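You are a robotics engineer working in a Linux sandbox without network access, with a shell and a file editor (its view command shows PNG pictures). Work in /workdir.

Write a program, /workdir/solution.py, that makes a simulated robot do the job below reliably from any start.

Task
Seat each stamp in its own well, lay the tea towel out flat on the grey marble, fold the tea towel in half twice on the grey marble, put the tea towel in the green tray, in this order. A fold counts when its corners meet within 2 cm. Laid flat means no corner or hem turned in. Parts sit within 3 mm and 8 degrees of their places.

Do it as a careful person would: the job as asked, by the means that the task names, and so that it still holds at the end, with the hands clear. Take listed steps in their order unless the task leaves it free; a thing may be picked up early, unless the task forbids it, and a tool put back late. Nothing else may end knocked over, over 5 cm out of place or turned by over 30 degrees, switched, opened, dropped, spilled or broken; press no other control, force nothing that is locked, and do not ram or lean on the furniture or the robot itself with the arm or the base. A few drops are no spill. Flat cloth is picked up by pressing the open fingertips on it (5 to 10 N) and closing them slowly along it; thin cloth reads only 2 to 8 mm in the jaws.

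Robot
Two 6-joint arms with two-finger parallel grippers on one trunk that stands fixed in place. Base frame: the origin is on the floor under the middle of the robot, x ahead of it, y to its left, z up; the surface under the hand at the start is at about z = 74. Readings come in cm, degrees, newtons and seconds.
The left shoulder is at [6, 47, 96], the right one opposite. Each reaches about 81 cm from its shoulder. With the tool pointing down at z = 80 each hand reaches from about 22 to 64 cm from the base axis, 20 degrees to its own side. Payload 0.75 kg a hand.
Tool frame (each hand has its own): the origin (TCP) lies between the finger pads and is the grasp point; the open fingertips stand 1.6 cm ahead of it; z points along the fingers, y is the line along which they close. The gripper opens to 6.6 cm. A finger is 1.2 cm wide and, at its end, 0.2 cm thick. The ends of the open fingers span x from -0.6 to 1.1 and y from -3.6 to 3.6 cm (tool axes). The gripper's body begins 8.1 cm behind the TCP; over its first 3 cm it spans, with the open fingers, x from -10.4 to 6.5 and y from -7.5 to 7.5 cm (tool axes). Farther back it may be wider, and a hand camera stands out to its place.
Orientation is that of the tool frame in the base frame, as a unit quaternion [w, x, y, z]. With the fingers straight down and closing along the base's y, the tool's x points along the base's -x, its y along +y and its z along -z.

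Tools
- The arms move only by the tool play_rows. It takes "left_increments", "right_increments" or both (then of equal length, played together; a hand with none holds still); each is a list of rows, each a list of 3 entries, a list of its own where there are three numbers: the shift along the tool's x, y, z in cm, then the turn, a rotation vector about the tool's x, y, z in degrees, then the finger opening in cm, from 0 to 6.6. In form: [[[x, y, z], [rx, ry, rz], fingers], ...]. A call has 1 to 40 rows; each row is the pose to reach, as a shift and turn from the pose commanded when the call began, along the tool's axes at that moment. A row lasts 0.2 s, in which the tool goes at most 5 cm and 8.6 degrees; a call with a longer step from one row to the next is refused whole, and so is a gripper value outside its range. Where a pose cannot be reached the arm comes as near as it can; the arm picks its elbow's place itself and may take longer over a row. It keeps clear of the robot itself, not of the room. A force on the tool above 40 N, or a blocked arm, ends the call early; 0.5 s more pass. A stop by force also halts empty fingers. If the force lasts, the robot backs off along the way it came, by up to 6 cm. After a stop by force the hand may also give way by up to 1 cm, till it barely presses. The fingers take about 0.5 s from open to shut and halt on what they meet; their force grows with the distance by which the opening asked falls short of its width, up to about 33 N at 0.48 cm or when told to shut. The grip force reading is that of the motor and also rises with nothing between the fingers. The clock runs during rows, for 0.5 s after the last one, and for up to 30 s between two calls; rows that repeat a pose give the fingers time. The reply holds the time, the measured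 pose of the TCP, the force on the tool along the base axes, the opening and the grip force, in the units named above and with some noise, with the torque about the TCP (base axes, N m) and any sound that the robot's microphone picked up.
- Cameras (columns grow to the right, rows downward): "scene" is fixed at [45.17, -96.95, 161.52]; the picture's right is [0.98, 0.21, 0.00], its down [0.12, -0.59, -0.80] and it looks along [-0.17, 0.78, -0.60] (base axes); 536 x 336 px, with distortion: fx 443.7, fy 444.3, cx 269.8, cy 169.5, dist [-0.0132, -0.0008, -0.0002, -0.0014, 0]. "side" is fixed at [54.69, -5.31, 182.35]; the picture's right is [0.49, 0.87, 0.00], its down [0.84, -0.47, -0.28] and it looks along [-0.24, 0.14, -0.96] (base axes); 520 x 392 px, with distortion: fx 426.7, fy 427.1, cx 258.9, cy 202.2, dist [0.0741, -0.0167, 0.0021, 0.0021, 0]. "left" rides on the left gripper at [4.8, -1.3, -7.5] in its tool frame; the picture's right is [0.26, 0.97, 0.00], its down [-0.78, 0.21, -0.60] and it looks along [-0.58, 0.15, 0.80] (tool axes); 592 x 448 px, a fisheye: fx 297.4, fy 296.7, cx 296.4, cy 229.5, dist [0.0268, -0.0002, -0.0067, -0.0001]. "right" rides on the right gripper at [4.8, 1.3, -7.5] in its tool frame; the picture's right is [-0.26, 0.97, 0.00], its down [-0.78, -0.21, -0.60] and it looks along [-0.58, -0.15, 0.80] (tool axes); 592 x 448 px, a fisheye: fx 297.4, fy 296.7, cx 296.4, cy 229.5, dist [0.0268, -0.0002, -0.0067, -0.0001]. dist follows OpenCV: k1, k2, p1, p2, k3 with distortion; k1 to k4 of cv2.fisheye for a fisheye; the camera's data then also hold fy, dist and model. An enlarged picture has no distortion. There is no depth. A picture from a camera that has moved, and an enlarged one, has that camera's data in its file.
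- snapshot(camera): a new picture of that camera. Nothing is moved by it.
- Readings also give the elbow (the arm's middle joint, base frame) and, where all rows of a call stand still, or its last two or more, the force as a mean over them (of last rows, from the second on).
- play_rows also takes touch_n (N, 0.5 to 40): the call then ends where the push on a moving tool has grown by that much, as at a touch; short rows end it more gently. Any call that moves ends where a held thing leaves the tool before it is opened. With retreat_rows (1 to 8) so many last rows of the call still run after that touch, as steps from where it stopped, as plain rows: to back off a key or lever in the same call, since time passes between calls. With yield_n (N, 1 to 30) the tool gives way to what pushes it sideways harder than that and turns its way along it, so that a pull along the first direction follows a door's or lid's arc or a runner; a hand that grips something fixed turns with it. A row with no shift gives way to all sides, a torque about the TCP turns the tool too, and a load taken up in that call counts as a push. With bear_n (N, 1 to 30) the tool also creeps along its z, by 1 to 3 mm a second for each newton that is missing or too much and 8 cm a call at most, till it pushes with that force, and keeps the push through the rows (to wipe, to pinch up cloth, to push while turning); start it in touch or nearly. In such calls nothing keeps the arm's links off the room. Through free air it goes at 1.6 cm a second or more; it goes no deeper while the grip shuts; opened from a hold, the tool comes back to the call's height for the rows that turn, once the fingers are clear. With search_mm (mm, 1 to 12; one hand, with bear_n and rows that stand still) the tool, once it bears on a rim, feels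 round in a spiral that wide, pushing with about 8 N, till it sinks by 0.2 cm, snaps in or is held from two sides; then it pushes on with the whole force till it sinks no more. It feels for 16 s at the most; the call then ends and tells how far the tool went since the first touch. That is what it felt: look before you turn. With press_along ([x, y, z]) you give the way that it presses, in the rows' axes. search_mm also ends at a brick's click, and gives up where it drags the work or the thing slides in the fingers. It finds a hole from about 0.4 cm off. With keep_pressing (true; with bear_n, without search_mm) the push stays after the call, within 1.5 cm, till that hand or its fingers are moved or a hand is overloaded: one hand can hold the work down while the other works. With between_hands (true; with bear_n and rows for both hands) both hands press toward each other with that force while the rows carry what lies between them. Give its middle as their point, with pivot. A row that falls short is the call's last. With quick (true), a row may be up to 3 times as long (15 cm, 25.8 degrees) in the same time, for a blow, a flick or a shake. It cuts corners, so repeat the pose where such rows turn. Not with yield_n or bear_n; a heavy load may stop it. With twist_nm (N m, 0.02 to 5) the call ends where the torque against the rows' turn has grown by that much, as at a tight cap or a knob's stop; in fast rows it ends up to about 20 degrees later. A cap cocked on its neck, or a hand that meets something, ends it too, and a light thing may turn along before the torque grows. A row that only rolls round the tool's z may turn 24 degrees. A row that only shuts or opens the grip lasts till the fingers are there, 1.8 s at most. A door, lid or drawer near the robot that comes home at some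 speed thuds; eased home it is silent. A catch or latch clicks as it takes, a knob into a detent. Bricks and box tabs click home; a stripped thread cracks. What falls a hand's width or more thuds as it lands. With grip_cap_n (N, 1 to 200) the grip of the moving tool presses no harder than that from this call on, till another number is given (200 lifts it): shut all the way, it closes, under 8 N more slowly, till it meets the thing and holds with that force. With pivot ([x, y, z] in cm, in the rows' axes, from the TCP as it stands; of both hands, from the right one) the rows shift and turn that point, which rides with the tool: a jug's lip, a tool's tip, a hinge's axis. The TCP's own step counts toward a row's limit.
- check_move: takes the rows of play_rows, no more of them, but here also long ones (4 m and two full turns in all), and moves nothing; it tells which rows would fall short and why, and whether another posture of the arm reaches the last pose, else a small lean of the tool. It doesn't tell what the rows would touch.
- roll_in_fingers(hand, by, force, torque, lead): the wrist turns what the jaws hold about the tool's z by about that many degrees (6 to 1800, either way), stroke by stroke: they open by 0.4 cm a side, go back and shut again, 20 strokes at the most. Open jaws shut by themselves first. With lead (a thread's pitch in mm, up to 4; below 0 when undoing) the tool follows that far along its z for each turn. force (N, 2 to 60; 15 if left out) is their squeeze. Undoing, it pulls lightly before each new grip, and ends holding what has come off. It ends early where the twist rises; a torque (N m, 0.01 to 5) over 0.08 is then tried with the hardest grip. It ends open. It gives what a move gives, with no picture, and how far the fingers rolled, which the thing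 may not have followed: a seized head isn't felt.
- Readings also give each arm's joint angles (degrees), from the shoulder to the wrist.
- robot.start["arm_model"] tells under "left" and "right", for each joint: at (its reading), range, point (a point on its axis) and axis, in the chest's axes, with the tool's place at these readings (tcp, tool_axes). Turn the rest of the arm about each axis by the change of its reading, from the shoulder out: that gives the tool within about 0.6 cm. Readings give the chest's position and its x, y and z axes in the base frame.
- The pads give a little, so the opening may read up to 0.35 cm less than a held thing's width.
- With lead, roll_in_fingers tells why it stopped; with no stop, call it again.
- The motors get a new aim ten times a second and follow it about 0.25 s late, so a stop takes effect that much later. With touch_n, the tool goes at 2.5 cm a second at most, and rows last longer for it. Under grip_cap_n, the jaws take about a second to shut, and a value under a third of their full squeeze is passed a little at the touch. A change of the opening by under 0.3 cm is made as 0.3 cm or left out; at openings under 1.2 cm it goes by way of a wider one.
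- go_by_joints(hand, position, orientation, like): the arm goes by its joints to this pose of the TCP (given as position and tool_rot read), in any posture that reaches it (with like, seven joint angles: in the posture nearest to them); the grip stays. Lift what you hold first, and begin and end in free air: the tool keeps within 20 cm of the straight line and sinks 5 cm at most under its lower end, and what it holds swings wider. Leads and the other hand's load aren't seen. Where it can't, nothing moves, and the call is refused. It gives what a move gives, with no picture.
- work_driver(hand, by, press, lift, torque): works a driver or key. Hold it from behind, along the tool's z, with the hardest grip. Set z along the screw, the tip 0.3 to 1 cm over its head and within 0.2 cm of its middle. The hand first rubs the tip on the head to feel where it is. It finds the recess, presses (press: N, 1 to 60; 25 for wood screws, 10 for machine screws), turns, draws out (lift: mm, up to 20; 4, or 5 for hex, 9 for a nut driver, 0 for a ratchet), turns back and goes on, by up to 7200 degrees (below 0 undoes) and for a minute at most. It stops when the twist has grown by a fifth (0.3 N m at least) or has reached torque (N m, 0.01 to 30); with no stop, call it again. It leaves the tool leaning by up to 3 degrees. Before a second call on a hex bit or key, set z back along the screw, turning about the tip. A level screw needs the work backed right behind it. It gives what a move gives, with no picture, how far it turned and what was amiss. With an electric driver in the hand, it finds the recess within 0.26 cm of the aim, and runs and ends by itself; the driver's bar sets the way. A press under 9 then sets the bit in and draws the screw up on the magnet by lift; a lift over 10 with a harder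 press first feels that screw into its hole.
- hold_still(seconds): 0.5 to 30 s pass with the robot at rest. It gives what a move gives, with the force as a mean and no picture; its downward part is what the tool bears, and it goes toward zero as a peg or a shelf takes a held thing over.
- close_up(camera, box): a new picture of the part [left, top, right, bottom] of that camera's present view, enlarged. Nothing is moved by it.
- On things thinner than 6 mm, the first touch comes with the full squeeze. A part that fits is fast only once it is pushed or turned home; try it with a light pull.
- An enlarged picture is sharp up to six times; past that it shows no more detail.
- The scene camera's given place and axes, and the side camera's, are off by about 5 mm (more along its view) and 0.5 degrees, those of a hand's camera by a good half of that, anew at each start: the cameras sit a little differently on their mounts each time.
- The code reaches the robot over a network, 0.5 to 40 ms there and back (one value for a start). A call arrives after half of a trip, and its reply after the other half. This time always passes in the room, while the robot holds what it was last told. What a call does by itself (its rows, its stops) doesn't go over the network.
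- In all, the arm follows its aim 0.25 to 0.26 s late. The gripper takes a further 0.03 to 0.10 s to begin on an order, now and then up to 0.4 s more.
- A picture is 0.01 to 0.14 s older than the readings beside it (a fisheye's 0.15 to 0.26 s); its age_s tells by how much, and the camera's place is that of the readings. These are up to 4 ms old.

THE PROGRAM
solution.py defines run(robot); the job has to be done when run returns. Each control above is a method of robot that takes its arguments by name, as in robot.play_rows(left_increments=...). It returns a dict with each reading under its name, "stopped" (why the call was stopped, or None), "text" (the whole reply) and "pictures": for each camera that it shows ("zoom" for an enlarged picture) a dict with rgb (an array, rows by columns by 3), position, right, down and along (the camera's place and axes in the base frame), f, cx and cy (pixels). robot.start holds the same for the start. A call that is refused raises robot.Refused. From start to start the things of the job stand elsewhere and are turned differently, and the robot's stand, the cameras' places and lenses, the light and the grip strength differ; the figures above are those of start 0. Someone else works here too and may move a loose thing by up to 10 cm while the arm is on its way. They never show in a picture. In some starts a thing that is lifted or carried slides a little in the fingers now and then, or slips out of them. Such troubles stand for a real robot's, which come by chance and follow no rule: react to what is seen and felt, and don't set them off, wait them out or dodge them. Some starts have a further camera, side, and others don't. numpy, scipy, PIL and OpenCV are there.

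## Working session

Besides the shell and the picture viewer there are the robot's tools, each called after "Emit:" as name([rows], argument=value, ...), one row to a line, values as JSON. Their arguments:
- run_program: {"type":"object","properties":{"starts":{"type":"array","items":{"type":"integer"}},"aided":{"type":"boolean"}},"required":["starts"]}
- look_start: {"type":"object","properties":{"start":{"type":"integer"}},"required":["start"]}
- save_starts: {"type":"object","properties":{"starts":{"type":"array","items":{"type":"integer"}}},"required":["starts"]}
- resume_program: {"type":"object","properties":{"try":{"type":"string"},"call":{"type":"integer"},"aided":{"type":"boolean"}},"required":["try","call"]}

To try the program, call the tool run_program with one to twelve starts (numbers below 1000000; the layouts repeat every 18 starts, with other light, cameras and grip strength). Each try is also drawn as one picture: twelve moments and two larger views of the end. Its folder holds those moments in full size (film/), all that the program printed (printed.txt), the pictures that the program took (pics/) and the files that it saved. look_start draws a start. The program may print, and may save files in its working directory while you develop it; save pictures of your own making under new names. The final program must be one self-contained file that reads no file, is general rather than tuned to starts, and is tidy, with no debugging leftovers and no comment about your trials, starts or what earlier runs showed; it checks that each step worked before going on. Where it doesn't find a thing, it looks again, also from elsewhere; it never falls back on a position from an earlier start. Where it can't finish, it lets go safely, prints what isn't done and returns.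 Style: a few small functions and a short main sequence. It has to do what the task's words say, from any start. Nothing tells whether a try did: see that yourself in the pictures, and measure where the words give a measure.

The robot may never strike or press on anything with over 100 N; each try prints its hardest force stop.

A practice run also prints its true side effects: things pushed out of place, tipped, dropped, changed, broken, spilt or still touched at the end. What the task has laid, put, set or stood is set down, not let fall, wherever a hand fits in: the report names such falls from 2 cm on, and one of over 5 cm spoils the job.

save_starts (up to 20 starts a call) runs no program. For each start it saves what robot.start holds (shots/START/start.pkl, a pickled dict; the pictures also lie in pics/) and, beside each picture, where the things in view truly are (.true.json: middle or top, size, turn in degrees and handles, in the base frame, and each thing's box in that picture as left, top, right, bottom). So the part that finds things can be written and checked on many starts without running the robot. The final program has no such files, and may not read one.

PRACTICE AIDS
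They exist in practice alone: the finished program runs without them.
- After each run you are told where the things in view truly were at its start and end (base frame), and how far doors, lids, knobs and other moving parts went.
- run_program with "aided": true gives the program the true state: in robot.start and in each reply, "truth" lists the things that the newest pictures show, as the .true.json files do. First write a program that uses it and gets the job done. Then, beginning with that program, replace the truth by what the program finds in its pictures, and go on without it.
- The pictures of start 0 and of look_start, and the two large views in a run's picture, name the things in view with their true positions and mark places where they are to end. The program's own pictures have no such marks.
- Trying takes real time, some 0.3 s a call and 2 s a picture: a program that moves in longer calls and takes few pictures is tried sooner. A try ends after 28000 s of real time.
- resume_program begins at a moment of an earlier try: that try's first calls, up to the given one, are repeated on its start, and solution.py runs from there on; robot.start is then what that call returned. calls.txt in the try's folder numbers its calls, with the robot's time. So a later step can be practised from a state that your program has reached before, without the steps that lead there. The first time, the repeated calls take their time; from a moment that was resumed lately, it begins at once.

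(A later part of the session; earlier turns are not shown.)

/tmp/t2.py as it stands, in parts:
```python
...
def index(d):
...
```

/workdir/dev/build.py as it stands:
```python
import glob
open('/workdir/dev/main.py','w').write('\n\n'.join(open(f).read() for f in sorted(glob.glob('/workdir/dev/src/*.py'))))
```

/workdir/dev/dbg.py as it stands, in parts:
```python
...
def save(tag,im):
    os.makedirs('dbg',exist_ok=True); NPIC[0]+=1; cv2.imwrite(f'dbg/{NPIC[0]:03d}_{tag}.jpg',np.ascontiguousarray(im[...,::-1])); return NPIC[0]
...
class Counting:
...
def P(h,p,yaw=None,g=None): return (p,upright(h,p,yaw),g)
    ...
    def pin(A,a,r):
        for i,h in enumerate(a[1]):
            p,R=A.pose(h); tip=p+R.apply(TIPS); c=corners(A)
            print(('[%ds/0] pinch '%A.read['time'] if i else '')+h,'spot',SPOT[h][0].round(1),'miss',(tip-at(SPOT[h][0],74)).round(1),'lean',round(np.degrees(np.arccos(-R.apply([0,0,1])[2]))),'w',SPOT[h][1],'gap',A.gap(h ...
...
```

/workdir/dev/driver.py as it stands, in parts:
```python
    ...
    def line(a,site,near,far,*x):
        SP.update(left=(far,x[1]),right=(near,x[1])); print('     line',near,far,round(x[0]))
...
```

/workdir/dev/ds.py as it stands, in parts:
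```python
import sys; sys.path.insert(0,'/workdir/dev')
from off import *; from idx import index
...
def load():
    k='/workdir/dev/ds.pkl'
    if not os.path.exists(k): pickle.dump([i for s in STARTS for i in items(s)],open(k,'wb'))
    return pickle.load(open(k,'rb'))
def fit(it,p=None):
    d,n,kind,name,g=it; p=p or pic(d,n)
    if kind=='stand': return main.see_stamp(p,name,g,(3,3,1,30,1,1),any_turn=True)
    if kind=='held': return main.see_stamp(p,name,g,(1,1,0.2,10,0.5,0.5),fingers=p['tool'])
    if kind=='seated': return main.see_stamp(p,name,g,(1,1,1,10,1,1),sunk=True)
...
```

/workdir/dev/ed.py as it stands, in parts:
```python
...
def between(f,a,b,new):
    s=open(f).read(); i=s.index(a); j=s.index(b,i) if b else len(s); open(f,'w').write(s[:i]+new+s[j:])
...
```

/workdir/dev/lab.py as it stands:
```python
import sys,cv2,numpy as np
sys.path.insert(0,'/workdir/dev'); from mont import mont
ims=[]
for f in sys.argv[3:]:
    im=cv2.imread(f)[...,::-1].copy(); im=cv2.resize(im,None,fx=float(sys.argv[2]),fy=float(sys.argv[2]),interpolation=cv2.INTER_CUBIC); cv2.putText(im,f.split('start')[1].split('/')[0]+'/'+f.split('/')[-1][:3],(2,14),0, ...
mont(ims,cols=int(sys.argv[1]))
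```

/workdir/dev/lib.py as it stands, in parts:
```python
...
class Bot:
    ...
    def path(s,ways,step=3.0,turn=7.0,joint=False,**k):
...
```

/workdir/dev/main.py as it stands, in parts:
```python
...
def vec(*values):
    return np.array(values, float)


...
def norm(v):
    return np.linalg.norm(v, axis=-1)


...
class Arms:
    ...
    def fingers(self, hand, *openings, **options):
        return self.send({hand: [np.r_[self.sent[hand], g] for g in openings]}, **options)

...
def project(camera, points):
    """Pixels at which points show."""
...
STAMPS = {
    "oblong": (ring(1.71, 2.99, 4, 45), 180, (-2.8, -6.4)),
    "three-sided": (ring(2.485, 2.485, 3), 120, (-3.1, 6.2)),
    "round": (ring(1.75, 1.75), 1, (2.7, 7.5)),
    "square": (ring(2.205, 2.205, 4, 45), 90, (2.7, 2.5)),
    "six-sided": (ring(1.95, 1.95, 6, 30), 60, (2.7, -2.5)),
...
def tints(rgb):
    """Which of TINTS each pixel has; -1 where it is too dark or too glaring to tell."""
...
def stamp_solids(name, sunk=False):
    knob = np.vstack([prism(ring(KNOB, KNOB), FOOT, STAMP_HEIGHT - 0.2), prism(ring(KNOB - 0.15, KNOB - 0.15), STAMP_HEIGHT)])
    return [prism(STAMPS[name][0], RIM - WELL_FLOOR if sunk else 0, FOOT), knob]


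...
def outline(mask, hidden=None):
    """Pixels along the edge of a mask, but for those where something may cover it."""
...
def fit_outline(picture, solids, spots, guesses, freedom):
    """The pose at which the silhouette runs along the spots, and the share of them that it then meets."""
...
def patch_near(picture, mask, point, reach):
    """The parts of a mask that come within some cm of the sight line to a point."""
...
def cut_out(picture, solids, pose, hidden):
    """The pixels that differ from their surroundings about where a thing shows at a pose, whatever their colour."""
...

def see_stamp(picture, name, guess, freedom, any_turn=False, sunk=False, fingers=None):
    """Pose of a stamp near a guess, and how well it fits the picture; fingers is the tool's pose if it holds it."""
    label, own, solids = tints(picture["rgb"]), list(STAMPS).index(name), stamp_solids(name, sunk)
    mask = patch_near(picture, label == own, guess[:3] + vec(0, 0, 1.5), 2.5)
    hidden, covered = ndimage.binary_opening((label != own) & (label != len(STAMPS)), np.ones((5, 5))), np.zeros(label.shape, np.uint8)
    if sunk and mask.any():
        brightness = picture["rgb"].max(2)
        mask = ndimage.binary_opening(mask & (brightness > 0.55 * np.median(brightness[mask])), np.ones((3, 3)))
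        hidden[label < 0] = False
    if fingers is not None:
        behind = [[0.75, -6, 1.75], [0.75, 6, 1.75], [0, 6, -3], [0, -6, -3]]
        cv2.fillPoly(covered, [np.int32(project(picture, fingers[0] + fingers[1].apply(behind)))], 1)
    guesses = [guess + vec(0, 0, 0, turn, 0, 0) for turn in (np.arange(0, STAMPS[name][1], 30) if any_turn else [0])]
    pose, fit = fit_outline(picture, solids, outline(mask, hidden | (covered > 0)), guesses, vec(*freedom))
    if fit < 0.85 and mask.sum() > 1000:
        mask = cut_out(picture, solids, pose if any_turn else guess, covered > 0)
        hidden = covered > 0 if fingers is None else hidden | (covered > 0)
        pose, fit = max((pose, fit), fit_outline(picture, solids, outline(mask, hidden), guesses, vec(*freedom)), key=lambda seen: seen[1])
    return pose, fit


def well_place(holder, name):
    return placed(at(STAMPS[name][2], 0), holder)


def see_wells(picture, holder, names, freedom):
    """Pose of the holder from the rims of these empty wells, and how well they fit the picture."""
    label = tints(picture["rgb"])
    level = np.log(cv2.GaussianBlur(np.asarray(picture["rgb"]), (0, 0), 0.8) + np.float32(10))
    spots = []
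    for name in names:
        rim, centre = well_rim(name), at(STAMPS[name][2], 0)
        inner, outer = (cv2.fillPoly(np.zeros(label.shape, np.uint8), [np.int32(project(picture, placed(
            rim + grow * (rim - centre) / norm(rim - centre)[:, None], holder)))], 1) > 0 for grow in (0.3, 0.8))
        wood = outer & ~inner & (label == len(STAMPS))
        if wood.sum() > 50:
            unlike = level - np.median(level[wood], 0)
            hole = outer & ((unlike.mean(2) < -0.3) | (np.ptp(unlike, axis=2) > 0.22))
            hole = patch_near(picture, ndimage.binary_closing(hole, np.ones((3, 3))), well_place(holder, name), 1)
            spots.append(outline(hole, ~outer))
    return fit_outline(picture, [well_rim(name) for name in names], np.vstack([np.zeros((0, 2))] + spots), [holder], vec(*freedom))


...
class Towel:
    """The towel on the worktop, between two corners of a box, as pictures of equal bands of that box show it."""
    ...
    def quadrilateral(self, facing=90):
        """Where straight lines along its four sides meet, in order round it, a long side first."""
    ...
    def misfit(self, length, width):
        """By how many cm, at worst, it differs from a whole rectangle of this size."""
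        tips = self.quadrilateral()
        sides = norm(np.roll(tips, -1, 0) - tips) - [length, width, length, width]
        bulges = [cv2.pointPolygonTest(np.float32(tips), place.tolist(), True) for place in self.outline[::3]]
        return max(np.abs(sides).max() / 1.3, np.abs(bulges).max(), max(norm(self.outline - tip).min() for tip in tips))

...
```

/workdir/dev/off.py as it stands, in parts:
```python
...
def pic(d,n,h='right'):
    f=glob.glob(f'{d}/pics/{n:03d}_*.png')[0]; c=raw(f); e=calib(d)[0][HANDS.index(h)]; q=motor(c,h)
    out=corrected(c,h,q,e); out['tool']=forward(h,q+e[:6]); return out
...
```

```bash
cd /workdir; cat > /tmp/e.py <<'EOF'
import sys; sys.path.insert(0,'/workdir/dev'); from ed import *
between(B,'def see_stamp(','def well_place(','''def lit(picture, mask):
    """A mask without its dark parts, such as the gap round a stamp in its well."""
    brightness = picture["rgb"].max(2)
    return ndimage.binary_opening(mask & (brightness > 0.7 * np.median(brightness[mask])), np.ones((3, 3))) if mask.any() else mask


def see_stamp(picture, name, guess, freedom, any_turn=False, sunk=False, fingers=None):
    """Pose of a stamp near a guess, and how well it fits the picture; fingers is the tool's pose if it holds it."""
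    label, own, solids = tints(picture["rgb"]), list(STAMPS).index(name), stamp_solids(name, sunk)
    others = ndimage.binary_opening((label != own) & (label != len(STAMPS)) & ((label >= 0) | (not sunk)), np.ones((5, 5)))
    covered = np.zeros(label.shape, np.uint8)
    if fingers is not None:
        behind = [[0.75, -6, 1.75], [0.75, 6, 1.75], [0, 6, -3], [0, -6, -3]]
        cv2.fillPoly(covered, [np.int32(project(picture, fingers[0] + fingers[1].apply(behind)))], 1)
    guesses = [guess + vec(0, 0, 0, turn, 0, 0) for turn in (np.arange(0, STAMPS[name][1], 30) if any_turn else [0])]

    def fitted(mask, hidden):
        return fit_outline(picture, solids, outline(lit(picture, mask) if sunk else mask, hidden | (covered > 0)), guesses, vec(*freedom))
    coloured = patch_near(picture, label == own, guess[:3] + vec(0, 0, 1.5), 2.5)
    seen = fitted(coloured, others)
    if seen[1] < 0.85 and coloured.sum() > 1000:
        mask = cut_out(picture, solids, seen[0] if any_turn else guess, covered > 0)
        return max(seen, fitted(mask, others & (fingers is not None)), key=lambda seen: seen[1])
    return seen


''')
sub(B,"(np.ptp(unlike, axis=2) > 0.22))","(np.ptp(unlike, axis=2) > 0.22) | (inner & (label == list(STAMPS).index(name))))")
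EOF
python3 /tmp/e.py; python3 dev/build.py; cat > /tmp/t3.py <<'EOF'
import sys; sys.path.insert(0,'/workdir/dev')
from ds import *
from multiprocessing import Pool
R=[r for r in pickle.load(open('/tmp/res_old.pkl','rb')) if r[0][2]=='seated']
def go(r):
    i,(pose,f)=r; p2,f2=fit(i); d=p2-i[4]
    return f'{i[0][-3:]} {i[1]} {i[3]} {f:.2f} -> {f2:.2f} {d}' if f2<0.8 or d[2]>0.35 or norm(d[:2])>0.25 else None
def wells(a):
    s,n,names=a; d=f'/workdir/runs/084_start{s}'; h=h0=index(d)[0]; p=pic(d,n)
    for _ in range(3): h,f=see_wells(p,h,names,(2,2,0.02,10,0.01,0.01))
    return f'{s} {n} {h-h0} {f:.2f} well {well_place(h,names[0])-well_place(h0,names[0])}'
N=list(STAMPS)
with Pool(2) as P:
    print('\n'.join(filter(None,P.map(go,R))))
    print('\n'.join(P.map(wells,[(219,53,N),(219,286,N[:1]),(230,53,N),(230,365,N[:1]),(150,53,N),(218,53,N),(225,54,N),(121,53,N)])))
EOF
time OMP_NUM_THREADS=1 OPENBLAS_NUM_THREADS=1 python3 /tmp/t3.py
```

```text
218 85 oblong 0.28 -> 0.43 [ 0.    0.02  1.   -0.75  0.89  1.8 ]
218 299 oblong 0.48 -> 0.41 [-0.38  0.13  1.07  2.03  0.73  1.24]
219 197 square 1.00 -> 0.69 [ 0.21 -0.   -0.21 -0.17 -0.38  0.29]
219 226 six-sided 1.00 -> 1.00 [ 0.25 -0.06  0.07  0.28 -0.25 -0.12]
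219 254 oval 0.88 -> 0.77 [ 0.21  0.06 -0.04  1.02 -0.14 -0.05]
219 282 diamond 1.00 -> 0.77 [ 0.14  0.    0.    0.47 -0.25 -0.17]
150 187 square 1.00 -> 0.70 [-0.02 -0.07 -0.19 -0.38 -0.49  0.16]
150 230 oval 1.00 -> 0.77 [ 0.03 -0.06 -0.03 -0.76 -0.25 -0.01]
150 258 diamond 1.00 -> 0.75 [ 0.06 -0.14 -0.1   0.23 -0.36 -0.14]
230 329 three-sided 0.10 -> 0.22 [-0.57 -0.49  0.98  5.48  0.37 -1.17]
219 53 [-0.    0.   -0.01 -0.04  0.   -0.  ] 0.97 well [-0.01  0.01 -0.01]
219 286 [ 0.17  0.02 -0.03  0.64  0.   -0.  ] 0.89 well [ 0.24 -0.01 -0.03]
230 53 [-0.   -0.    0.    0.03  0.   -0.  ] 0.85 well [ 0. -0.  0.]
230 365 [-0.13 -0.1  -0.03  0.41  0.   -0.  ] 0.84 well [-0.08 -0.12 -0.03]
150 53 [-0. -0.  0. -0.  0. -0.] 0.95 well [-0. -0. -0.]
218 53 [-0. -0.  0.  0.  0. -0.] 0.91 well [-0. -0.  0.]
225 54 [-0.   -0.    0.   -0.03  0.   -0.  ] 0.95 well [-0.01 -0.    0.  ]
121 53 [-0.   -0.   -0.   -0.    0.01  0.  ] 0.94 well [-0. -0. -0.]
real	0m30.583s
user	0m53.972s
sys	0m2.656s
```

```bash
cd /workdir; sed -i 's/brightness > 0.7 \* np.median/brightness > 0.66 * np.median/' dev/src/b_stampsee.py; sed -n '/first fold came/,$p' runs/084_start217/log.txt | grep -v -E "come_down" | cut -c1-170 | head -32; echo; sed -n '/second fold came/,$p' runs/084_start224/log.txt | grep -v -E "come_down" | cut -c1-170 | head -16; ls runs/084_start217/dbg | tr '\n' ' '; ls runs/084_start123/dbg | tr '\n' ' '
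```

```text
the first fold came out crooked
[577s/1252] survey sides [31.35 22.28 32.22 21.66] misfit 8.81 8.81 hem -1 [[21.9,19.4,74.8],[23.5,21.3,74.7],[54.7,23.0,74.1],[53.0,22.6,74.3]] 0.51 top 76.3
[581s/1259] take_corner left None
[600s/1305] pinch left spot [27. 20.] miss [-0.3 -0.2  0.1] lean 1 w 5.5 gap 0.33 roll 0.21 nearest c1 3.0 
[601s/1310] lift True [0.33] [[24.3,21.4,75.0],[25.1,21.9,75.2],[52.9,24.0,74.1],[51.4,23.4,74.3]] 0.47 top 78.4
[616s/1376] trail [[49.3,26.7,103.1],[49.7,26.5,103.0],[47.8,25.9,79.2],[47.9,27.2,81.9]] 0.11 top 106.6
[627s/1424] let_go left [[45.9,31.3,75.8],[47.1,30.5,76.4],[47.7,28.7,74.1],[49.1,30.2,74.1]] 0.16 top 80.7
[635s/1437] survey sides [19.54 10.83 13.74 13.55] misfit 22.35 22.35 hem 1 [[45.9,31.3,75.8],[47.1,30.5,76.4],[47.7,28.7,74.1],[49.1,30.2,74.1]] 0.16 top 80.6
[664s/1534] pinch left spot [60.2 20.3] miss [ 0.4 -0.1  0.2] lean 7 w 3.4 gap 0.15 roll 0.32 nearest c3 14.7 
[666s/1540] lift False [0.0] [[46.3,31.2,75.7],[47.5,30.3,76.3],[48.0,28.7,74.1],[49.6,30.0,74.2]] 0.16 top 80.6
[689s/1587] pinch left spot [60.4 20.1] miss [0.  0.1 0.2] lean 7 w 4.4 gap 0.0 roll 0.13 nearest c3 14.3 
[690s/1591] lift False [0.0] [[46.6,31.1,75.6],[47.7,30.3,76.2],[48.3,28.5,74.1],[49.9,29.9,74.2]] 0.16 top 80.6
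[718s/1652] pinch left spot [61.  20.6] miss [0.4 0.1 0.2] lean 10 w 5.0 gap 0.7 roll -0.08 nearest c3 13.9 
[720s/1658] lift True [0.26] [[47.5,30.6,75.4],[48.6,29.8,76.0],[49.2,28.1,74.1],[51.0,29.3,74.2]] 0.15 top 80.6
[720s/1658] take_corner left (np.float64(0.57), 1, 102)
[738s/1730] trail [[50.2,20.8,79.6],[49.8,22.1,80.0],[50.8,29.5,82.3],[47.8,29.2,83.6]] 0.09 top 106.3
[741s] take_long_edge raised the towel is not where it was expected
the towel is not where it was expected; starting anew
[757s/1796] let_go left [[29.3,25.8,74.1],[31.5,27.9,74.1],[38.8,32.6,74.1],[35.8,33.4,74.1]] 0.14 top 83.4
[765s/1806] survey sides [19.17  9.3  17.78  8.96] misfit 19.24 19.24 hem 1 [[29.3,25.8,74.1],[31.5,27.9,74.1],[38.8,32.6,74.1],[35.8,33.4,74.1]] 0.14 top 83.4
[769s/1811] take_corner left None
[784s/1873] pinch left spot [35.8 37.3] miss [ 0.1 -0.   0.4] lean 1 w 5.5 gap 0.37 roll 0.03 nearest c3 2.9 
[786s/1878] lift True [0.33] [[29.3,26.2,74.1],[31.3,28.3,74.1],[38.6,33.9,74.1],[35.6,35.0,74.1]] 0.14 top 83.3
[801s/2036] trail [[47.6,31.5,79.7],[55.8,25.6,79.5],[56.4,27.1,99.0],[52.4,32.7,100.0]] 0.09 top 107.1
[812s/2131] let_go left [[47.3,36.7,74.1],[54.8,24.8,75.1],[52.2,27.1,78.2],[50.6,37.6,75.0]] 0.13 top 81.8
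[821s/2145] survey sides [15.89 12.5  12.18 11.23] misfit 23.55 23.55 hem -1 [[47.3,36.7,74.1],[54.8,24.8,75.1],[52.1,27.1,78.2],[50.6,37.6,75.0]] 0.13 top 81.8
[824s/2153] take_corner left None
[836s/2234] pinch left spot [46.8 34.2] miss [ 0.1 -0.1  0.3] lean 1 w 5.5 gap 0.74 roll -0.16 nearest c0 0.3 
[838s/2257] lift True [0.52] [[46.8,34.5,76.7],[54.9,24.1,75.1],[52.7,27.7,78.2],[49.1,36.5,75.0]] 0.12 top 81.8
[853s/2374] trail [[51.5,26.2,104.5],[37.3,19.2,74.4],[56.7,18.4,75.9],[54.0,28.0,102.7]] 0.13 top 108.0
[860s/2405] let_go left [[50.6,29.1,77.9],[37.2,19.9,75.3],[53.6,19.8,75.7],[52.3,27.6,76.4]] 0.2 top 81.8
[869s/2419] survey sides [17.04 11.63 18.55 20.22] misfit 19.82 19.82 hem -1 [[50.6,29.0,77.8],[37.2,19.9,75.3],[53.6,19.8,75.7],[52.3,27.6,76.4]] 0.2 top 81.8

the second fold came out crooked
[702s/1840] survey sides [21.47 16.05 21.88 16.23] misfit 16.41 16.41 hem -1 [[26.0,-7.2,74.1],[24.0,-7.0,74.1],[25.4,-9.3,74.1],[25.3,-8.0,74.5]] 0.26 top 76.6
[729s/1901] pinch left spot [39.9 -6. ] miss [ 0.2 -0.5  0.5] lean 19 w 3.4 gap 0.29 roll 0.12 nearest c0 12.9 
[730s/1906] lift True [0.29] [[27.2,-7.9,74.1],[25.4,-7.9,74.3],[28.0,-10.3,74.1],[27.7,-9.0,74.5]] 0.24 top 78.5
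[730s/1906] take_corner left (np.float64(0.82), 1, 90)
[746s/2066] trail [[45.5,23.8,90.1],[51.3,26.8,91.1],[51.5,25.5,97.9],[54.0,24.3,98.0]] 0.1 top 106.7
[750s] take_long_edge raised the towel is not where it was expected
the towel is not where it was expected; starting anew
[760s/2178] let_go left [[35.2,17.8,74.5],[42.6,13.6,75.2],[40.4,12.9,75.8],[42.9,9.6,75.7]] 0.15 top 81.0
[768s/2192] survey sides [ 7.84 14.34 18.05 13.31] misfit 26.89 26.89 hem -1 [[35.2,17.8,74.5],[42.6,13.6,75.2],[40.4,12.9,75.8],[42.9,9.6,75.7]] 0.15 top 81.0
[771s/2198] take_corner left None
[773s/2205] take_corner left None
[786s/2285] pinch left spot [41.3 11.5] miss [ 0.  -0.2  1.1] lean 1 w 5.5 gap 0.22 roll -0.16 nearest c2 2.8 
[787s/2296] lift True [0.22] [[37.2,19.4,75.0],[43.4,13.8,75.6],[41.7,14.2,74.8],[44.5,9.7,75.1]] 0.16 top 80.3
[801s/2380] trail [[45.8,25.7,85.9],[49.9,28.0,85.2],[49.5,23.8,103.7],[51.8,24.4,102.2]] 0.1 top 106.4
[808s/2415] let_go left [[47.5,23.8,75.1],[54.2,21.7,76.3],[42.0,9.7,78.8],[46.0,7.9,78.4]] 0.17 top 79.9
001.pkl 001_survey.jpg 002.pkl 002_take_corner.jpg 003.pkl 003_take_tip.jpg 004.pkl 004_take_long_edge.jpg 005.pkl 005_take_corner.jpg 006.pkl 006_survey.jpg 007.pkl 007_survey.jpg 008.pkl 008_close_view.jpg 009.pkl 009_close_view.jpg 010.pkl 010_see_folded.jpg 011.pkl 011_survey.jpg 012.pkl 012_take_corner.jpg 013.pkl 013_survey.jpg 014.pkl 014_take_corner.jpg 015.pkl 015_take_corner.jpg 016.pkl 016_take_corner.jpg 017.pkl 017_none.jpg 018.pkl 018_survey.jpg 019.pkl 019_take_corner.jpg 020.pkl 020_survey.jpg 021.pkl 021_take_corner.jpg 022.pkl 022_survey.jpg 001.pkl 001_survey.jpg 002.pkl 002_take_corner.jpg 003.pkl 003_survey.jpg 004.pkl 004_take_corner.jpg 005.pkl 005_survey.jpg 006.pkl 006_take_corner.jpg 007.pkl 007_survey.jpg 008.pkl 008_take_corner.jpg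 009.pkl 009_take_tip.jpg 010.pkl 010_take_long_edge.jpg 011.pkl 011_survey.jpg 012.pkl 012_take_corner.jpg 013.pkl 013_take_tip.jpg 014.pkl 014_take_long_edge.jpg 015.pkl 015_take_corner.jpg 016.pkl 016_survey.jpg 017.pkl 017_close_view.jpg 018.pkl 018_close_view.jpg 019.pkl 019_see_folded.jpg 020.pkl 020_see_folded.jpg 021.pkl 021_see_folded.jpg 022.pkl 022_put_in_tray.jpg 
```

```bash
cd /workdir; for s in 226 121 225 123 230 224; do echo == $s; grep -E "survey|see_folded s" runs/084_start$s/log.txt | grep -B1 -A1 -E "see_folded" | head -3 | sed -E 's/sides \[[^]]*\] //' | cut -c1-150; ls runs/084_start$s/dbg | grep -E "survey|folded" | tr '\n' ' '; echo; done; sed -n 99,114p dev/dbg.py; sed -n 179,192p dev/dbg.py
```

```text
== 226
[697s/1826] survey misfit 0.61 12.23 hem 1 [[57.1,35.9,74.3],[58.3,-8.1,74.3],[28.2,-9.6,74.1],[26.7,34.4,74.1]] 0.97 top 75.4
[756s/2041] see_folded misfit 1.49 [[26.0,23.4,74.2],[30.2,24.3,74.1],[27.2,-6.7,74.1],[26.5,-7.8,74.1]] 0.52 top 76.3 MAX 32.3 01/23 4.3 1.3 03/12 31
[805s/2389] see_folded misfit 1.42 [[25.0,0.6,74.1],[23.6,4.9,74.1],[26.4,1.9,74.4],[25.8,1.5,74.1]] 0.27 top 77.0 MAX 4.5 01/23 4.5 0.8 03/12 1.2 4.1
001_survey.jpg 005_survey.jpg 011_survey.jpg 014_survey.jpg 015_survey.jpg 018_see_folded.jpg 019_see_folded.jpg 020_see_folded.jpg 
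== 121
[760s/1890] survey misfit 1.21 12.35 hem -1 [[26.9,-10.4,74.5],[25.2,33.4,74.1],[55.7,34.6,74.1],[57.6,-9.3,74.1]] 0.98 top 75.2
[812s/2162] see_folded misfit 2.63 [[26.3,-9.6,74.9],[26.6,-7.2,74.4],[27.4,24.1,74.1],[24.9,21.7,74.1]] 0.51 top 76.1 MAX 33.7 01/23 2.5 3.5 03/12 31
[862s/2388] see_folded misfit 2.01 [[23.8,2.2,74.2],[26.9,1.8,74.1],[22.9,1.9,74.1],[24.5,-0.2,74.1]] 0.28 top 77.1 MAX 4.0 01/23 3.1 2.6 03/12 2.5 4.
001_survey.jpg 008_survey.jpg 013_survey.jpg 019_survey.jpg 022_see_folded.jpg 023_see_folded.jpg 024_see_folded.jpg 
== 225
[829s/2318] survey misfit 1.43 12.54 hem 1 [[56.5,35.6,74.9],[56.3,-8.9,74.1],[27.4,-8.9,74.1],[27.2,34.0,74.1]] 0.95 top 75.8
[885s/2509] see_folded misfit 1.45 [[26.1,22.6,74.8],[28.4,23.9,74.1],[27.3,-7.5,74.5],[28.2,-8.1,75.1]] 0.49 top 76.8 MAX 32.0 01/23 2.7 1.2 03/12 30
[933s/2650] see_folded misfit 2.29 [[26.3,0.0,75.2],[24.8,2.1,74.8],[24.6,2.6,74.2],[24.1,3.4,74.1]] 0.27 top 77.3 MAX 4.2 01/23 2.6 0.9 03/12 4.2 0.8
001_survey.jpg 005_survey.jpg 009_survey.jpg 013_survey.jpg 018_survey.jpg 021_see_folded.jpg 022_see_folded.jpg 023_see_folded.jpg 
== 123
[702s/1946] survey misfit 1.25 11.25 hem -1 [[25.7,-9.2,74.1],[26.5,33.4,74.5],[57.4,33.8,74.3],[56.1,-10.1,74.2]] 0.93 top 76.2
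[760s/2232] see_folded misfit 1.51 [[26.8,-8.6,74.4],[27.6,-8.1,75.0],[27.5,23.5,74.4],[27.3,23.1,74.1]] 0.49 top 76.5 MAX 32.1 01/23 1.1 0.5 03/12 31
[812s/2473] see_folded misfit 1.28 [[23.5,2.5,74.2],[25.1,2.1,74.1],[24.7,0.8,74.5],[24.5,0.9,74.1]] 0.26 top 77.5 MAX 2.1 01/23 1.7 0.5 03/12 1.9 1.4
001_survey.jpg 003_survey.jpg 005_survey.jpg 007_survey.jpg 011_survey.jpg 016_survey.jpg 019_see_folded.jpg 020_see_folded.jpg 021_see_folded.jpg 
== 230
[702s/1319] survey misfit 0.66 12.27 hem 1 [[26.1,33.7,74.1],[27.8,-10.0,74.1],[58.5,-10.1,74.4],[57.2,34.0,74.2]] 0.98 top 75.0
[759s/1477] see_folded misfit 1.25 [[26.5,-7.9,74.6],[27.1,-7.9,74.7],[27.3,23.8,74.1],[27.3,23.0,74.5]] 0.5 top 75.5 MAX 31.7 01/23 0.6 0.9 03/12 30.
[816s/1677] see_folded misfit 1.19 [[27.7,1.3,74.3],[24.8,1.4,74.1],[24.5,0.5,74.2],[25.8,0.5,75.0]] 0.27 top 76.1 MAX 3.3 01/23 2.9 1.5 03/12 2.2 1.0
001_survey.jpg 006_survey.jpg 007_survey.jpg 010_see_folded.jpg 011_see_folded.jpg 012_see_folded.jpg 
== 224
[582s/1501] survey misfit 0.98 12.33 hem 1 [[26.4,24.2,74.1],[25.9,-18.2,74.1],[57.0,-19.8,74.5],[57.3,24.5,74.1]] 0.97 top 75.6
[641s/1688] see_folded misfit 1.82 [[27.1,-12.6,74.2],[27.4,-13.5,74.1],[26.1,18.3,74.1],[27.9,18.5,74.2]] 0.5 top 76.4 MAX 32.0 01/23 1.0 1.8 03/12 3
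[688s/1821] see_folded misfit 1.62 [[26.0,-7.2,74.1],[24.0,-7.0,74.1],[25.4,-9.3,74.1],[25.3,-8.0,74.5]] 0.26 top 76.6 MAX 2.7 01/23 2.0 1.4 03/12 1.1
001_survey.jpg 006_survey.jpg 011_survey.jpg 014_see_folded.jpg 015_see_folded.jpg 016_see_folded.jpg 017_survey.jpg 021_survey.jpg 024_survey.jpg 030_survey.jpg 
def shot(a,tag,pic):
    n=save(tag,pic['rgb']); keep(f'dbg/{n:03d}_{tag}',dict(pic=pic,towel=thing(a,'tea towel'),truth=a.read.get('truth')))
_look=Arms.look
def look(s,*x,**k):
    p=_look(s,*x,**k)
    if LAST[0] and LAST[0].get('truth'): s.read['truth']=LAST[0]['truth']
    return p
Arms.look=look
def draw_towel(T,C=None,true=None):
    im=T.rgb.copy(); px=lambda p:tuple(np.int32((np.asarray(p)[:2]-T.points[0,0,:2])[::-1]*SCALE).tolist())
    cv2.drawContours(im,cv2.findContours(np.uint8(T.shape),cv2.RETR_EXTERNAL,cv2.CHAIN_APPROX_NONE)[0],-1,(255,255,0),1)
    for s,c,l,w,_ in C or []:
        if s<0.45: continue
        cv2.line(im,px(c),px(c+5*l),(255,0,0),2); cv2.line(im,px(c),px(c+2.5*w),(0,255,0),2); cv2.putText(im,'%d'%(100*s),px(c-2*l-2*w),0,0.45,(0,0,0),1,cv2.LINE_AA)
    for i,c in enumerate([] if true is None else true): cv2.circle(im,px(c),3,(255,0,255),-1)
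    return im
    def sv(A,a,r):
        print('sides',norm(np.roll(r.quadrilateral(),-1,0)-r.quadrilateral()),'misfit',round(r.misfit(42.8,30.2),2),round(r.misfit(42.8,15.1),2),'hem',r.hem_end(),tw(A))
    after('survey',sv)
    after('see_folded',lambda A,a,r:print('band') if len(a)>4 else print('sides',norm(np.roll(r.quadrilateral(),-1,0)-r.quadrilateral()),'misfit',round(r.misfit(max(a[3]),min(a[3])),2),tw(A),corner_gap(A)))
    after('slide',lambda A,a,r:print(a[2],a[3],tw(A)))
    _i=Towel.__init__
    def init(s,pic,low,high,height=TABLE):
        A=ARMS[0]; n=NPIC[0]+1; os.makedirs('dbg',exist_ok=True); keep(f'dbg/{n:03d}',dict(pic=pic,low=low,high=high,height=height,towel=thing(A,'tea towel')))
        try: _i(s,pic,low,high,height)
        except Trouble: save('none',pic[0]['rgb']); raise
        caller=sys._getframe(1).f_code.co_name
        save(caller,draw_towel(s,s.corners() if caller in('survey','take_corner','take_long_edge') else None,corners(A)))
    Towel.__init__=init
def corner_gap(a):
```

```bash
cd /workdir; R=runs/084_start; python3 dev/lab.py 6 1.1 ${R}226/dbg/018_see_folded.jpg ${R}121/dbg/022_see_folded.jpg ${R}225/dbg/021_see_folded.jpg ${R}123/dbg/019_see_folded.jpg ${R}230/dbg/010_see_folded.jpg ${R}224/dbg/014_see_folded.jpg ${R}226/dbg/020_see_folded.jpg ${R}121/dbg/024_see_folded.jpg ${R}225/dbg/023_see_folded.jpg ${R}123/dbg/021_see_folded.jpg ${R}230/dbg/012_see_folded.jpg ${R}224/dbg/016_see_folded.jpg ${R}226/dbg/015_survey.jpg ${R}121/dbg/019_survey.jpg ${R}225/dbg/018_survey.jpg ${R}123/dbg/016_survey.jpg ${R}217/dbg/006_survey.jpg ${R}217/dbg/007_survey.jpg;  python3 -c "
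from PIL import Image; i=Image.open('/tmp/a.png'); print(i.size); i.resize((1700,int(i.height*1700/i.width))).save('/tmp/a.png')"
```

```text
(2652, 993)
```

View /tmp/a.png

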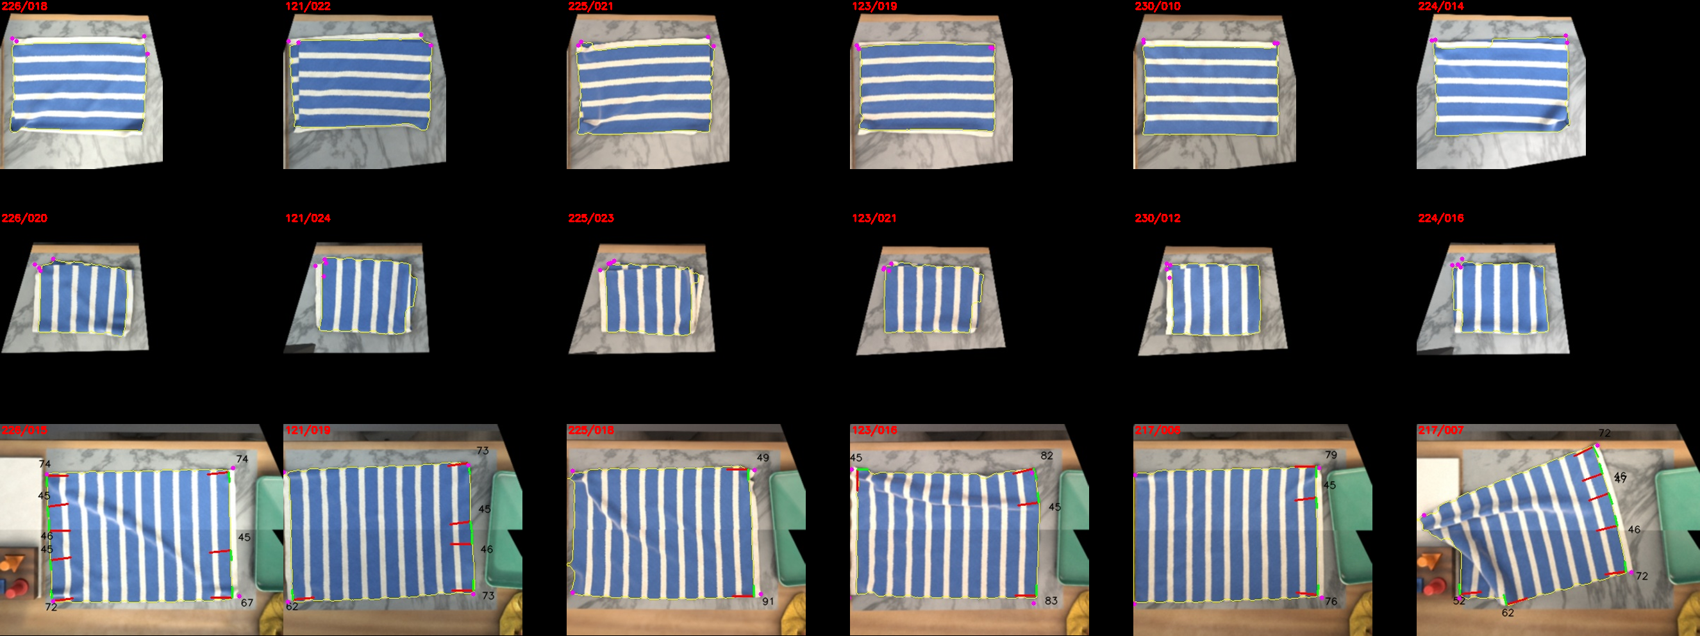

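```bash
cd /workdir; cat > /tmp/t6.py <<'EOF'
import re,glob,numpy as np
rows=[]
for f in sorted(glob.glob('/workdir/runs/0[678]*_start*/log.txt')):
    if int(f.split('/')[-2][:3])<77: continue
    L=open(f).read().split('\n'); flat=None; first=None; half=None; skew=None
    for l in L:
        m=re.search(r'survey sides.*misfit ([\d.]+)',l)
        if m:
            flat=float(m[1])
            if flat>2.6: first=None
            elif first is None or first>1.6: first=flat
        m=re.search(r'see_folded sides \[([^\]]*)\] misfit ([\d.]+).*MAX ([\d.]+) 01/23 ([\d.]+) ([\d.]+)',l)
        if m:
            if float(m[3])>20: half=(float(m[2]),max(float(m[4]),float(m[5]))); rows.append([f.split('/')[-2],first,flat,*half,None,None,None])
            elif rows: rows[-1][5:7]=float(m[2]),float(m[3])
        m=re.search(r' end .*MAX ([\d.]+)',l)
        if m and rows: rows[-1][7]=float(m[1])
for r in sorted(rows,key=lambda r:r[1] or 9): print(*r)
EOF
python3 /tmp/t6.py
```

```text
084_start230 0.5 0.66 1.25 0.9 1.19 3.3 2.1
077_start82 0.59 0.73 2.17 2.5 1.35 4.3 3.9
082_start46 0.65 0.66 1.03 11.7 0.81 2.2 1.6
083_start130 0.65 0.65 0.99 1.0 1.14 1.8 1.7
082_start113 0.66 0.66 2.07 1.9 2.7 5.0 5.5
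079_start49 0.69 0.69 1.43 1.0 1.8 2.1 2.1
083_start138 0.7 0.7 0.86 0.9 1.48 2.5 1.6
079_start48 0.77 0.77 1.54 1.7 None None None
079_start95 0.77 0.77 1.71 0.9 None None None
084_start226 0.77 0.61 1.49 4.3 1.42 4.5 7.1
080_start115 0.82 0.96 1.37 6.5 1.27 4.6 4.6
084_start233 0.82 0.77 1.23 0.7 1.12 1.6 0.8
082_start123 0.84 0.66 1.2 0.9 1.01 2.7 2.0
079_start51 0.87 0.87 1.13 1.4 1.26 2.1 2.4
079_start46 0.96 0.96 1.5 1.0 1.72 3.7 2.9
077_start76 0.97 1.13 1.67 0.5 None None None
077_start76 0.97 1.13 1.29 0.8 1.31 2.3 2.3
084_start224 0.98 0.98 1.82 1.8 1.62 2.7 None
083_start125 1.01 1.01 1.67 1.3 2.32 2.6 2.7
082_start134 1.03 1.03 1.2 2.5 1.14 3.0 3.1
082_start114 1.06 1.22 1.28 0.4 1.3 2.7 3.2
080_start112 1.07 0.98 1.01 3.5 1.15 3.9 4.6
082_start119 1.08 0.75 0.97 0.9 1.33 3.0 2.8
083_start133 1.14 0.63 1.08 0.7 1.07 1.4 1.6
083_start136 1.14 1.14 2.04 2.7 2.46 4.8 5.7
083_start137 1.15 0.69 1.04 0.7 1.06 1.7 1.5
082_start120 1.16 0.76 1.09 0.6 1.04 1.4 1.0
079_start97 1.18 1.18 1.8 0.8 1.78 3.9 4.2
082_start115 1.18 1.18 1.66 2.0 1.93 4.3 4.2
084_start121 1.21 1.21 2.63 3.5 2.01 4.0 3.0
077_start78 1.25 0.68 2.09 1.0 1.54 2.4 2.1
084_start123 1.25 1.25 1.51 1.1 1.28 2.1 2.3
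080_start119 1.34 1.34 1.01 0.5 1.23 3.2 2.9
080_start114 1.43 0.63 1.12 0.8 2.27 4.3 3.7
084_start225 1.43 1.43 1.45 2.7 2.29 4.2 4.6
084_start216 1.45 1.45 3.37 3.6 2.46 4.4 3.5
083_start132 1.56 0.64 1.31 0.8 1.05 1.7 1.8
080_start118 1.59 0.8 1.47 0.9 1.13 1.5 1.5
077_start75 None 8.4 1.24 1.0 None None None
077_start75 None 8.4 1.6 0.8 1.51 2.0 2.0
077_start81 None 9.05 2.98 3.1 1.95 4.9 4.3
077_start86 None 6.11 1.83 1.6 1.06 2.3 2.1
077_start89 None 7.19 1.4 1.4 2.23 4.0 4.7
079_start91 None 4.08 1.63 6.1 2.24 4.0 4.2
079_start92 None 4.76 1.37 1.5 2.43 5.0 5.0
079_start93 None 9.1 1.03 1.0 1.27 2.5 2.1
080_start109 None 4.29 1.0 0.9 0.84 2.2 2.6
080_start111 None 7.41 1.7 2.6 1.08 3.7 3.8
080_start117 None 8.14 1.14 0.7 0.97 1.7 2.2
082_start117 None 8.19 1.31 0.7 1.39 2.2 2.1
082_start122 None 7.08 1.09 0.6 1.14 1.3 0.9
083_start124 None 9.54 1.31 0.8 1.19 1.4 1.0
083_start129 None 8.43 1.69 0.7 1.27 2.6 3.2
083_start131 None 7.95 1.53 1.0 1.18 1.6 1.5
083_start135 None 9.99 1.16 0.8 1.51 3.2 3.4
084_start217 None 4.08 2.01 2.5 None None None
```

```bash
cd /workdir; python3 dev/build.py; cat > /tmp/t7.py <<'EOF'
import sys,glob,pickle,os,re,warnings; warnings.filterwarnings('ignore'); sys.path.insert(0,'/workdir/dev')
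import numpy as np; from main import *
from multiprocessing import Pool
def go(d):
    out=[]
    L=open(d+'/log.txt').read(); m=re.findall(r' end .*MAX ([\d.]+)',L)
    mis=[float(x) for x in re.findall(r'survey sides.*misfit ([\d.]+)',L)]
    for f,mm in zip(sorted(glob.glob(d+'/dbg/*_survey.jpg')),mis):
        if mm>2.0: continue
        k=pickle.load(open(f[:-11]+'.pkl','rb')); low=np.array(k['low']); first=(k['high']-low)[1]<60
        T=Towel(k['pic'],low-[0,1.5*first],k['high']); q=T.quadrilateral()
        sides=norm(np.roll(q,-1,0)-q)-[42.8,30.2,42.8,30.2]
        b=max(abs(cv2.pointPolygonTest(np.float32(q),p.tolist(),True)) for p in T.outline[::3]); c=max(norm(T.outline-t).min() for t in q)
        out.append(f"{mm}->{T.misfit(42.8,30.2):.2f}(s{np.abs(sides).max()/1.3:.1f} b{b:.1f} c{c:.1f} y{T.places[:,1].min()-(k['high'][1]-56):.1f})")
    return d[-12:]+' end '+str(m)+' '+' '.join(out) if out else None
with Pool(2) as P: print('\n'.join(filter(None,P.map(go,[d for d in sorted(glob.glob('/workdir/runs/08[234]_start*'))]))))
EOF
OMP_NUM_THREADS=1 python3 /tmp/t7.py
```

```text
082_start113 end ['5.5'] 0.66->2.21(s1.1 b2.2 c0.8 y-2.0)
082_start114 end ['3.2'] 1.06->1.05(s0.8 b0.9 c1.1 y-0.8) 1.22->1.22(s0.8 b0.8 c1.2 y-1.0)
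082_start115 end ['4.2'] 1.18->0.65(s0.7 b0.6 c0.6 y-0.0)
082_start117 end ['2.1'] 1.05->1.00(s0.5 b0.7 c1.0 y-0.3)
082_start119 end ['2.8'] 1.08->0.80(s0.8 b0.6 c0.5 y-0.0) 0.75->0.75(s0.7 b0.7 c0.5 y-0.8)
082_start120 end ['1.0'] 1.16->0.97(s0.8 b1.0 c0.7 y0.5) 0.76->0.76(s0.8 b0.6 c0.7 y0.0)
082_start122 end ['0.9'] 1.41->0.66(s0.7 b0.6 c0.7 y0.2)
082_start123 end ['2.0'] 0.84->0.85(s0.7 b0.9 c0.5 y-0.2) 0.66->0.66(s0.6 b0.7 c0.4 y-1.0)
082_start134 end ['3.1'] 1.03->0.90(s0.9 b0.5 c0.5 y0.7)
/082_start46 end ['1.6'] 0.65->0.66(s0.7 b0.5 c0.5 y1.5) 0.66->0.66(s0.7 b0.5 c0.5 y-0.5)
083_start124 end ['1.0'] 1.09->0.80(s0.7 b0.8 c0.6 y0.2)
083_start125 end ['2.7'] 1.01->1.91(s1.4 b1.9 c0.8 y-2.0)
083_start129 end ['3.2'] 1.36->2.28(s0.5 b2.3 c0.7 y-2.0)
083_start130 end ['1.7'] 0.65->0.63(s0.6 b0.6 c0.5 y-0.7)
083_start131 end ['1.5'] 1.17->2.29(s0.7 b2.3 c0.7 y-2.0)
083_start132 end ['1.8'] 1.56->1.08(s0.9 b1.1 c0.6 y0.2) 0.64->0.64(s0.4 b0.6 c0.5 y-0.8)
083_start133 end ['1.6'] 1.14->0.75(s0.7 b0.7 c0.6 y0.5) 0.63->0.63(s0.6 b0.6 c0.6 y0.2)
083_start135 end ['3.4'] 1.5->0.84(s0.7 b0.8 c0.5 y0.2)
083_start136 end ['5.7'] 1.14->0.51(s0.5 b0.5 c0.3 y0.5)
083_start137 end ['1.5'] 1.15->0.66(s0.7 b0.6 c0.4 y-0.0) 0.69->0.69(s0.7 b0.7 c0.5 y-0.8)
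083_start138 end ['1.6'] 0.7->0.79(s0.7 b0.8 c0.5 y-0.7)
084_start121 end ['3.0'] 1.21->0.74(s0.7 b0.6 c0.5 y0.5)
084_start123 end ['2.3'] 1.25->1.25(s1.2 b1.3 c0.8 y0.8)
084_start216 end ['3.5'] 1.86->1.86(s1.9 b1.0 c1.3 y0.8) 1.45->1.45(s1.3 b1.1 c1.4 y-0.2)
084_start217 end [] 0.67->0.58(s0.6 b0.6 c0.4 y0.0)
084_start224 end [] 1.73->0.74(s0.7 b0.7 c0.6 y0.5) 0.98->0.70(s0.7 b0.7 c0.5 y-0.3)
084_start225 end ['4.6'] 1.43->1.21(s1.2 b0.7 c0.8 y0.5)
084_start226 end ['7.1'] 0.77->0.79(s0.6 b0.5 c0.8 y0.7) 0.61->0.61(s0.6 b0.4 c0.5 y-0.2)
084_start230 end ['2.1'] 0.5->0.51(s0.5 b0.5 c0.4 y-0.3) 0.66->0.66(s0.7 b0.5 c0.4 y-0.8)
084_start233 end ['0.8'] 0.82->0.99(s1.0 b0.7 c0.6 y-0.7) 0.77->0.77(s0.8 b0.8 c0.5 y-0.8)
```

```bash
cd /workdir; cat > /tmp/t8.py <<'EOF'
import re,glob,json,numpy as np
def br(v): return np.degrees(np.arctan2(v[1],v[0]))
rows=[]
for f in sorted(glob.glob('/workdir/runs/0[78]*_start*/log.txt')):
    if int(f.split('/')[-2][:3])<79: continue
    L=open(f).read().split('\n'); flat=None; line=None; slid=0; pin=[]; held=None
    for l in L:
        c=re.search(r'(\[\[.*\]\])',l)
        if 'survey sides' in l: flat=np.array(json.loads(c[1])); hem=int(re.search(r'hem (-?\d)',l)[1]); pin=[]
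        if ' slide ' in l: slid=1
        m=re.search(r'line \[([^\]]*)\] \[([^\]]*)\] (-?\d+)',l)
        if m and flat is not None: line=[np.array(m[i].split(),float) for i in(1,2)]; yaw=int(m[3]); pin=[]
        m=re.search(r'pinch (\w+) spot .* miss \[([^\]]*)\] lean (\d+) w ([\d.]+) gap ([\d.]+)',l)
        if m: pin.append((m[1][0],[float(x) for x in m[2].split()],int(m[3]),float(m[5])))
        m=re.search(r'see_folded sides \[([^\]]*)\] misfit ([\d.]+).*MAX ([\d.]+)',l)
        if m and float(m[3])>20 and line is not None:
            h=np.array(json.loads(c[1]))
            if np.ptp(h[:,0])>20: flat=None; continue
            F=flat[:,:2]; left=[0,3] if F[0,1]>F[1,1] else [1,2]; right=[1,2] if left==[0,3] else [0,3]
            along=F[left].mean(0)-F[right].mean(0); near=[0,1] if F[0,0]<F[3,0] else [3,2]; far=[3,2] if near==[0,1] else [0,1]
            across=F[far].mean(0)-F[near].mean(0); face=np.sign(np.cross(F[1]-F[0],F[3]-F[0]))
            d=h[left].mean(0)-h[right].mean(0); mid=(line[0]+line[1])/2-F.mean(0)
            rows.append((face,hem,f.split('/')[-2].replace('_start','/'),f'sl{slid} rel {br(line[1]-line[0])-br(along)+90:5.1f} skew {br(across)-br(along)+90:5.1f} rot {br(along)-90:5.1f} mid {mid@along/44:4.1f} yaw {yaw:2d} | dy {d[1]:5.1f} dx {d[0]:5.1f} mis {m[2]} | '+' '.join(f'{p[0]}{p[2]}:{p[3]}' for p in pin))); flat=None; slid=0
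for r in sorted(rows): print(*r)
EOF
python3 -W ignore /tmp/t8.py
```

```text
-1.0 -1 084/121 sl0 rel  -0.4 skew  -0.2 rot   2.4 mid  0.6 yaw 15 | dy   2.4 dx   1.4 mis 2.63 | r27:0.32 l5:0.28
-1.0 -1 084/123 sl0 rel  -1.4 skew   0.9 rot  -1.4 mid  0.9 yaw 19 | dy   0.4 dx   0.5 mis 1.51 | r37:0.19 l6:0.23
-1.0 1 084/216 sl1 rel  -0.3 skew   0.8 rot   2.1 mid  0.8 yaw 28 | dy   2.8 dx  -1.2 mis 3.37 | r24:0.26 l3:0.33
-1.0 1 084/225 sl0 rel   0.0 skew   1.6 rot   0.0 mid  0.0 yaw 20 | dy  -0.9 dx  -0.7 mis 1.45 | r30:0.23 l9:0.47
-1.0 1 084/226 sl1 rel  -0.8 skew   1.1 rot   1.8 mid  0.3 yaw 20 | dy  -1.0 dx  -2.4 mis 1.49 | r34:0.32 l11:0.27
1.0 1 084/224 sl0 rel  -1.0 skew  -0.7 rot  -0.5 mid  0.6 yaw  6 | dy   0.5 dx   0.8 mis 1.82 | r21:0.32 l28:0.32
1.0 1 084/230 sl1 rel  -0.9 skew  -1.8 rot   2.0 mid  0.9 yaw 16 | dy  -0.4 dx  -0.3 mis 1.25 | r33:0.22 l12:0.24
1.0 1 084/233 sl1 rel  -1.3 skew  -1.6 rot   2.0 mid  0.5 yaw 17 | dy  -0.3 dx  -0.2 mis 1.23 | r25:0.27 l9:0.34
```

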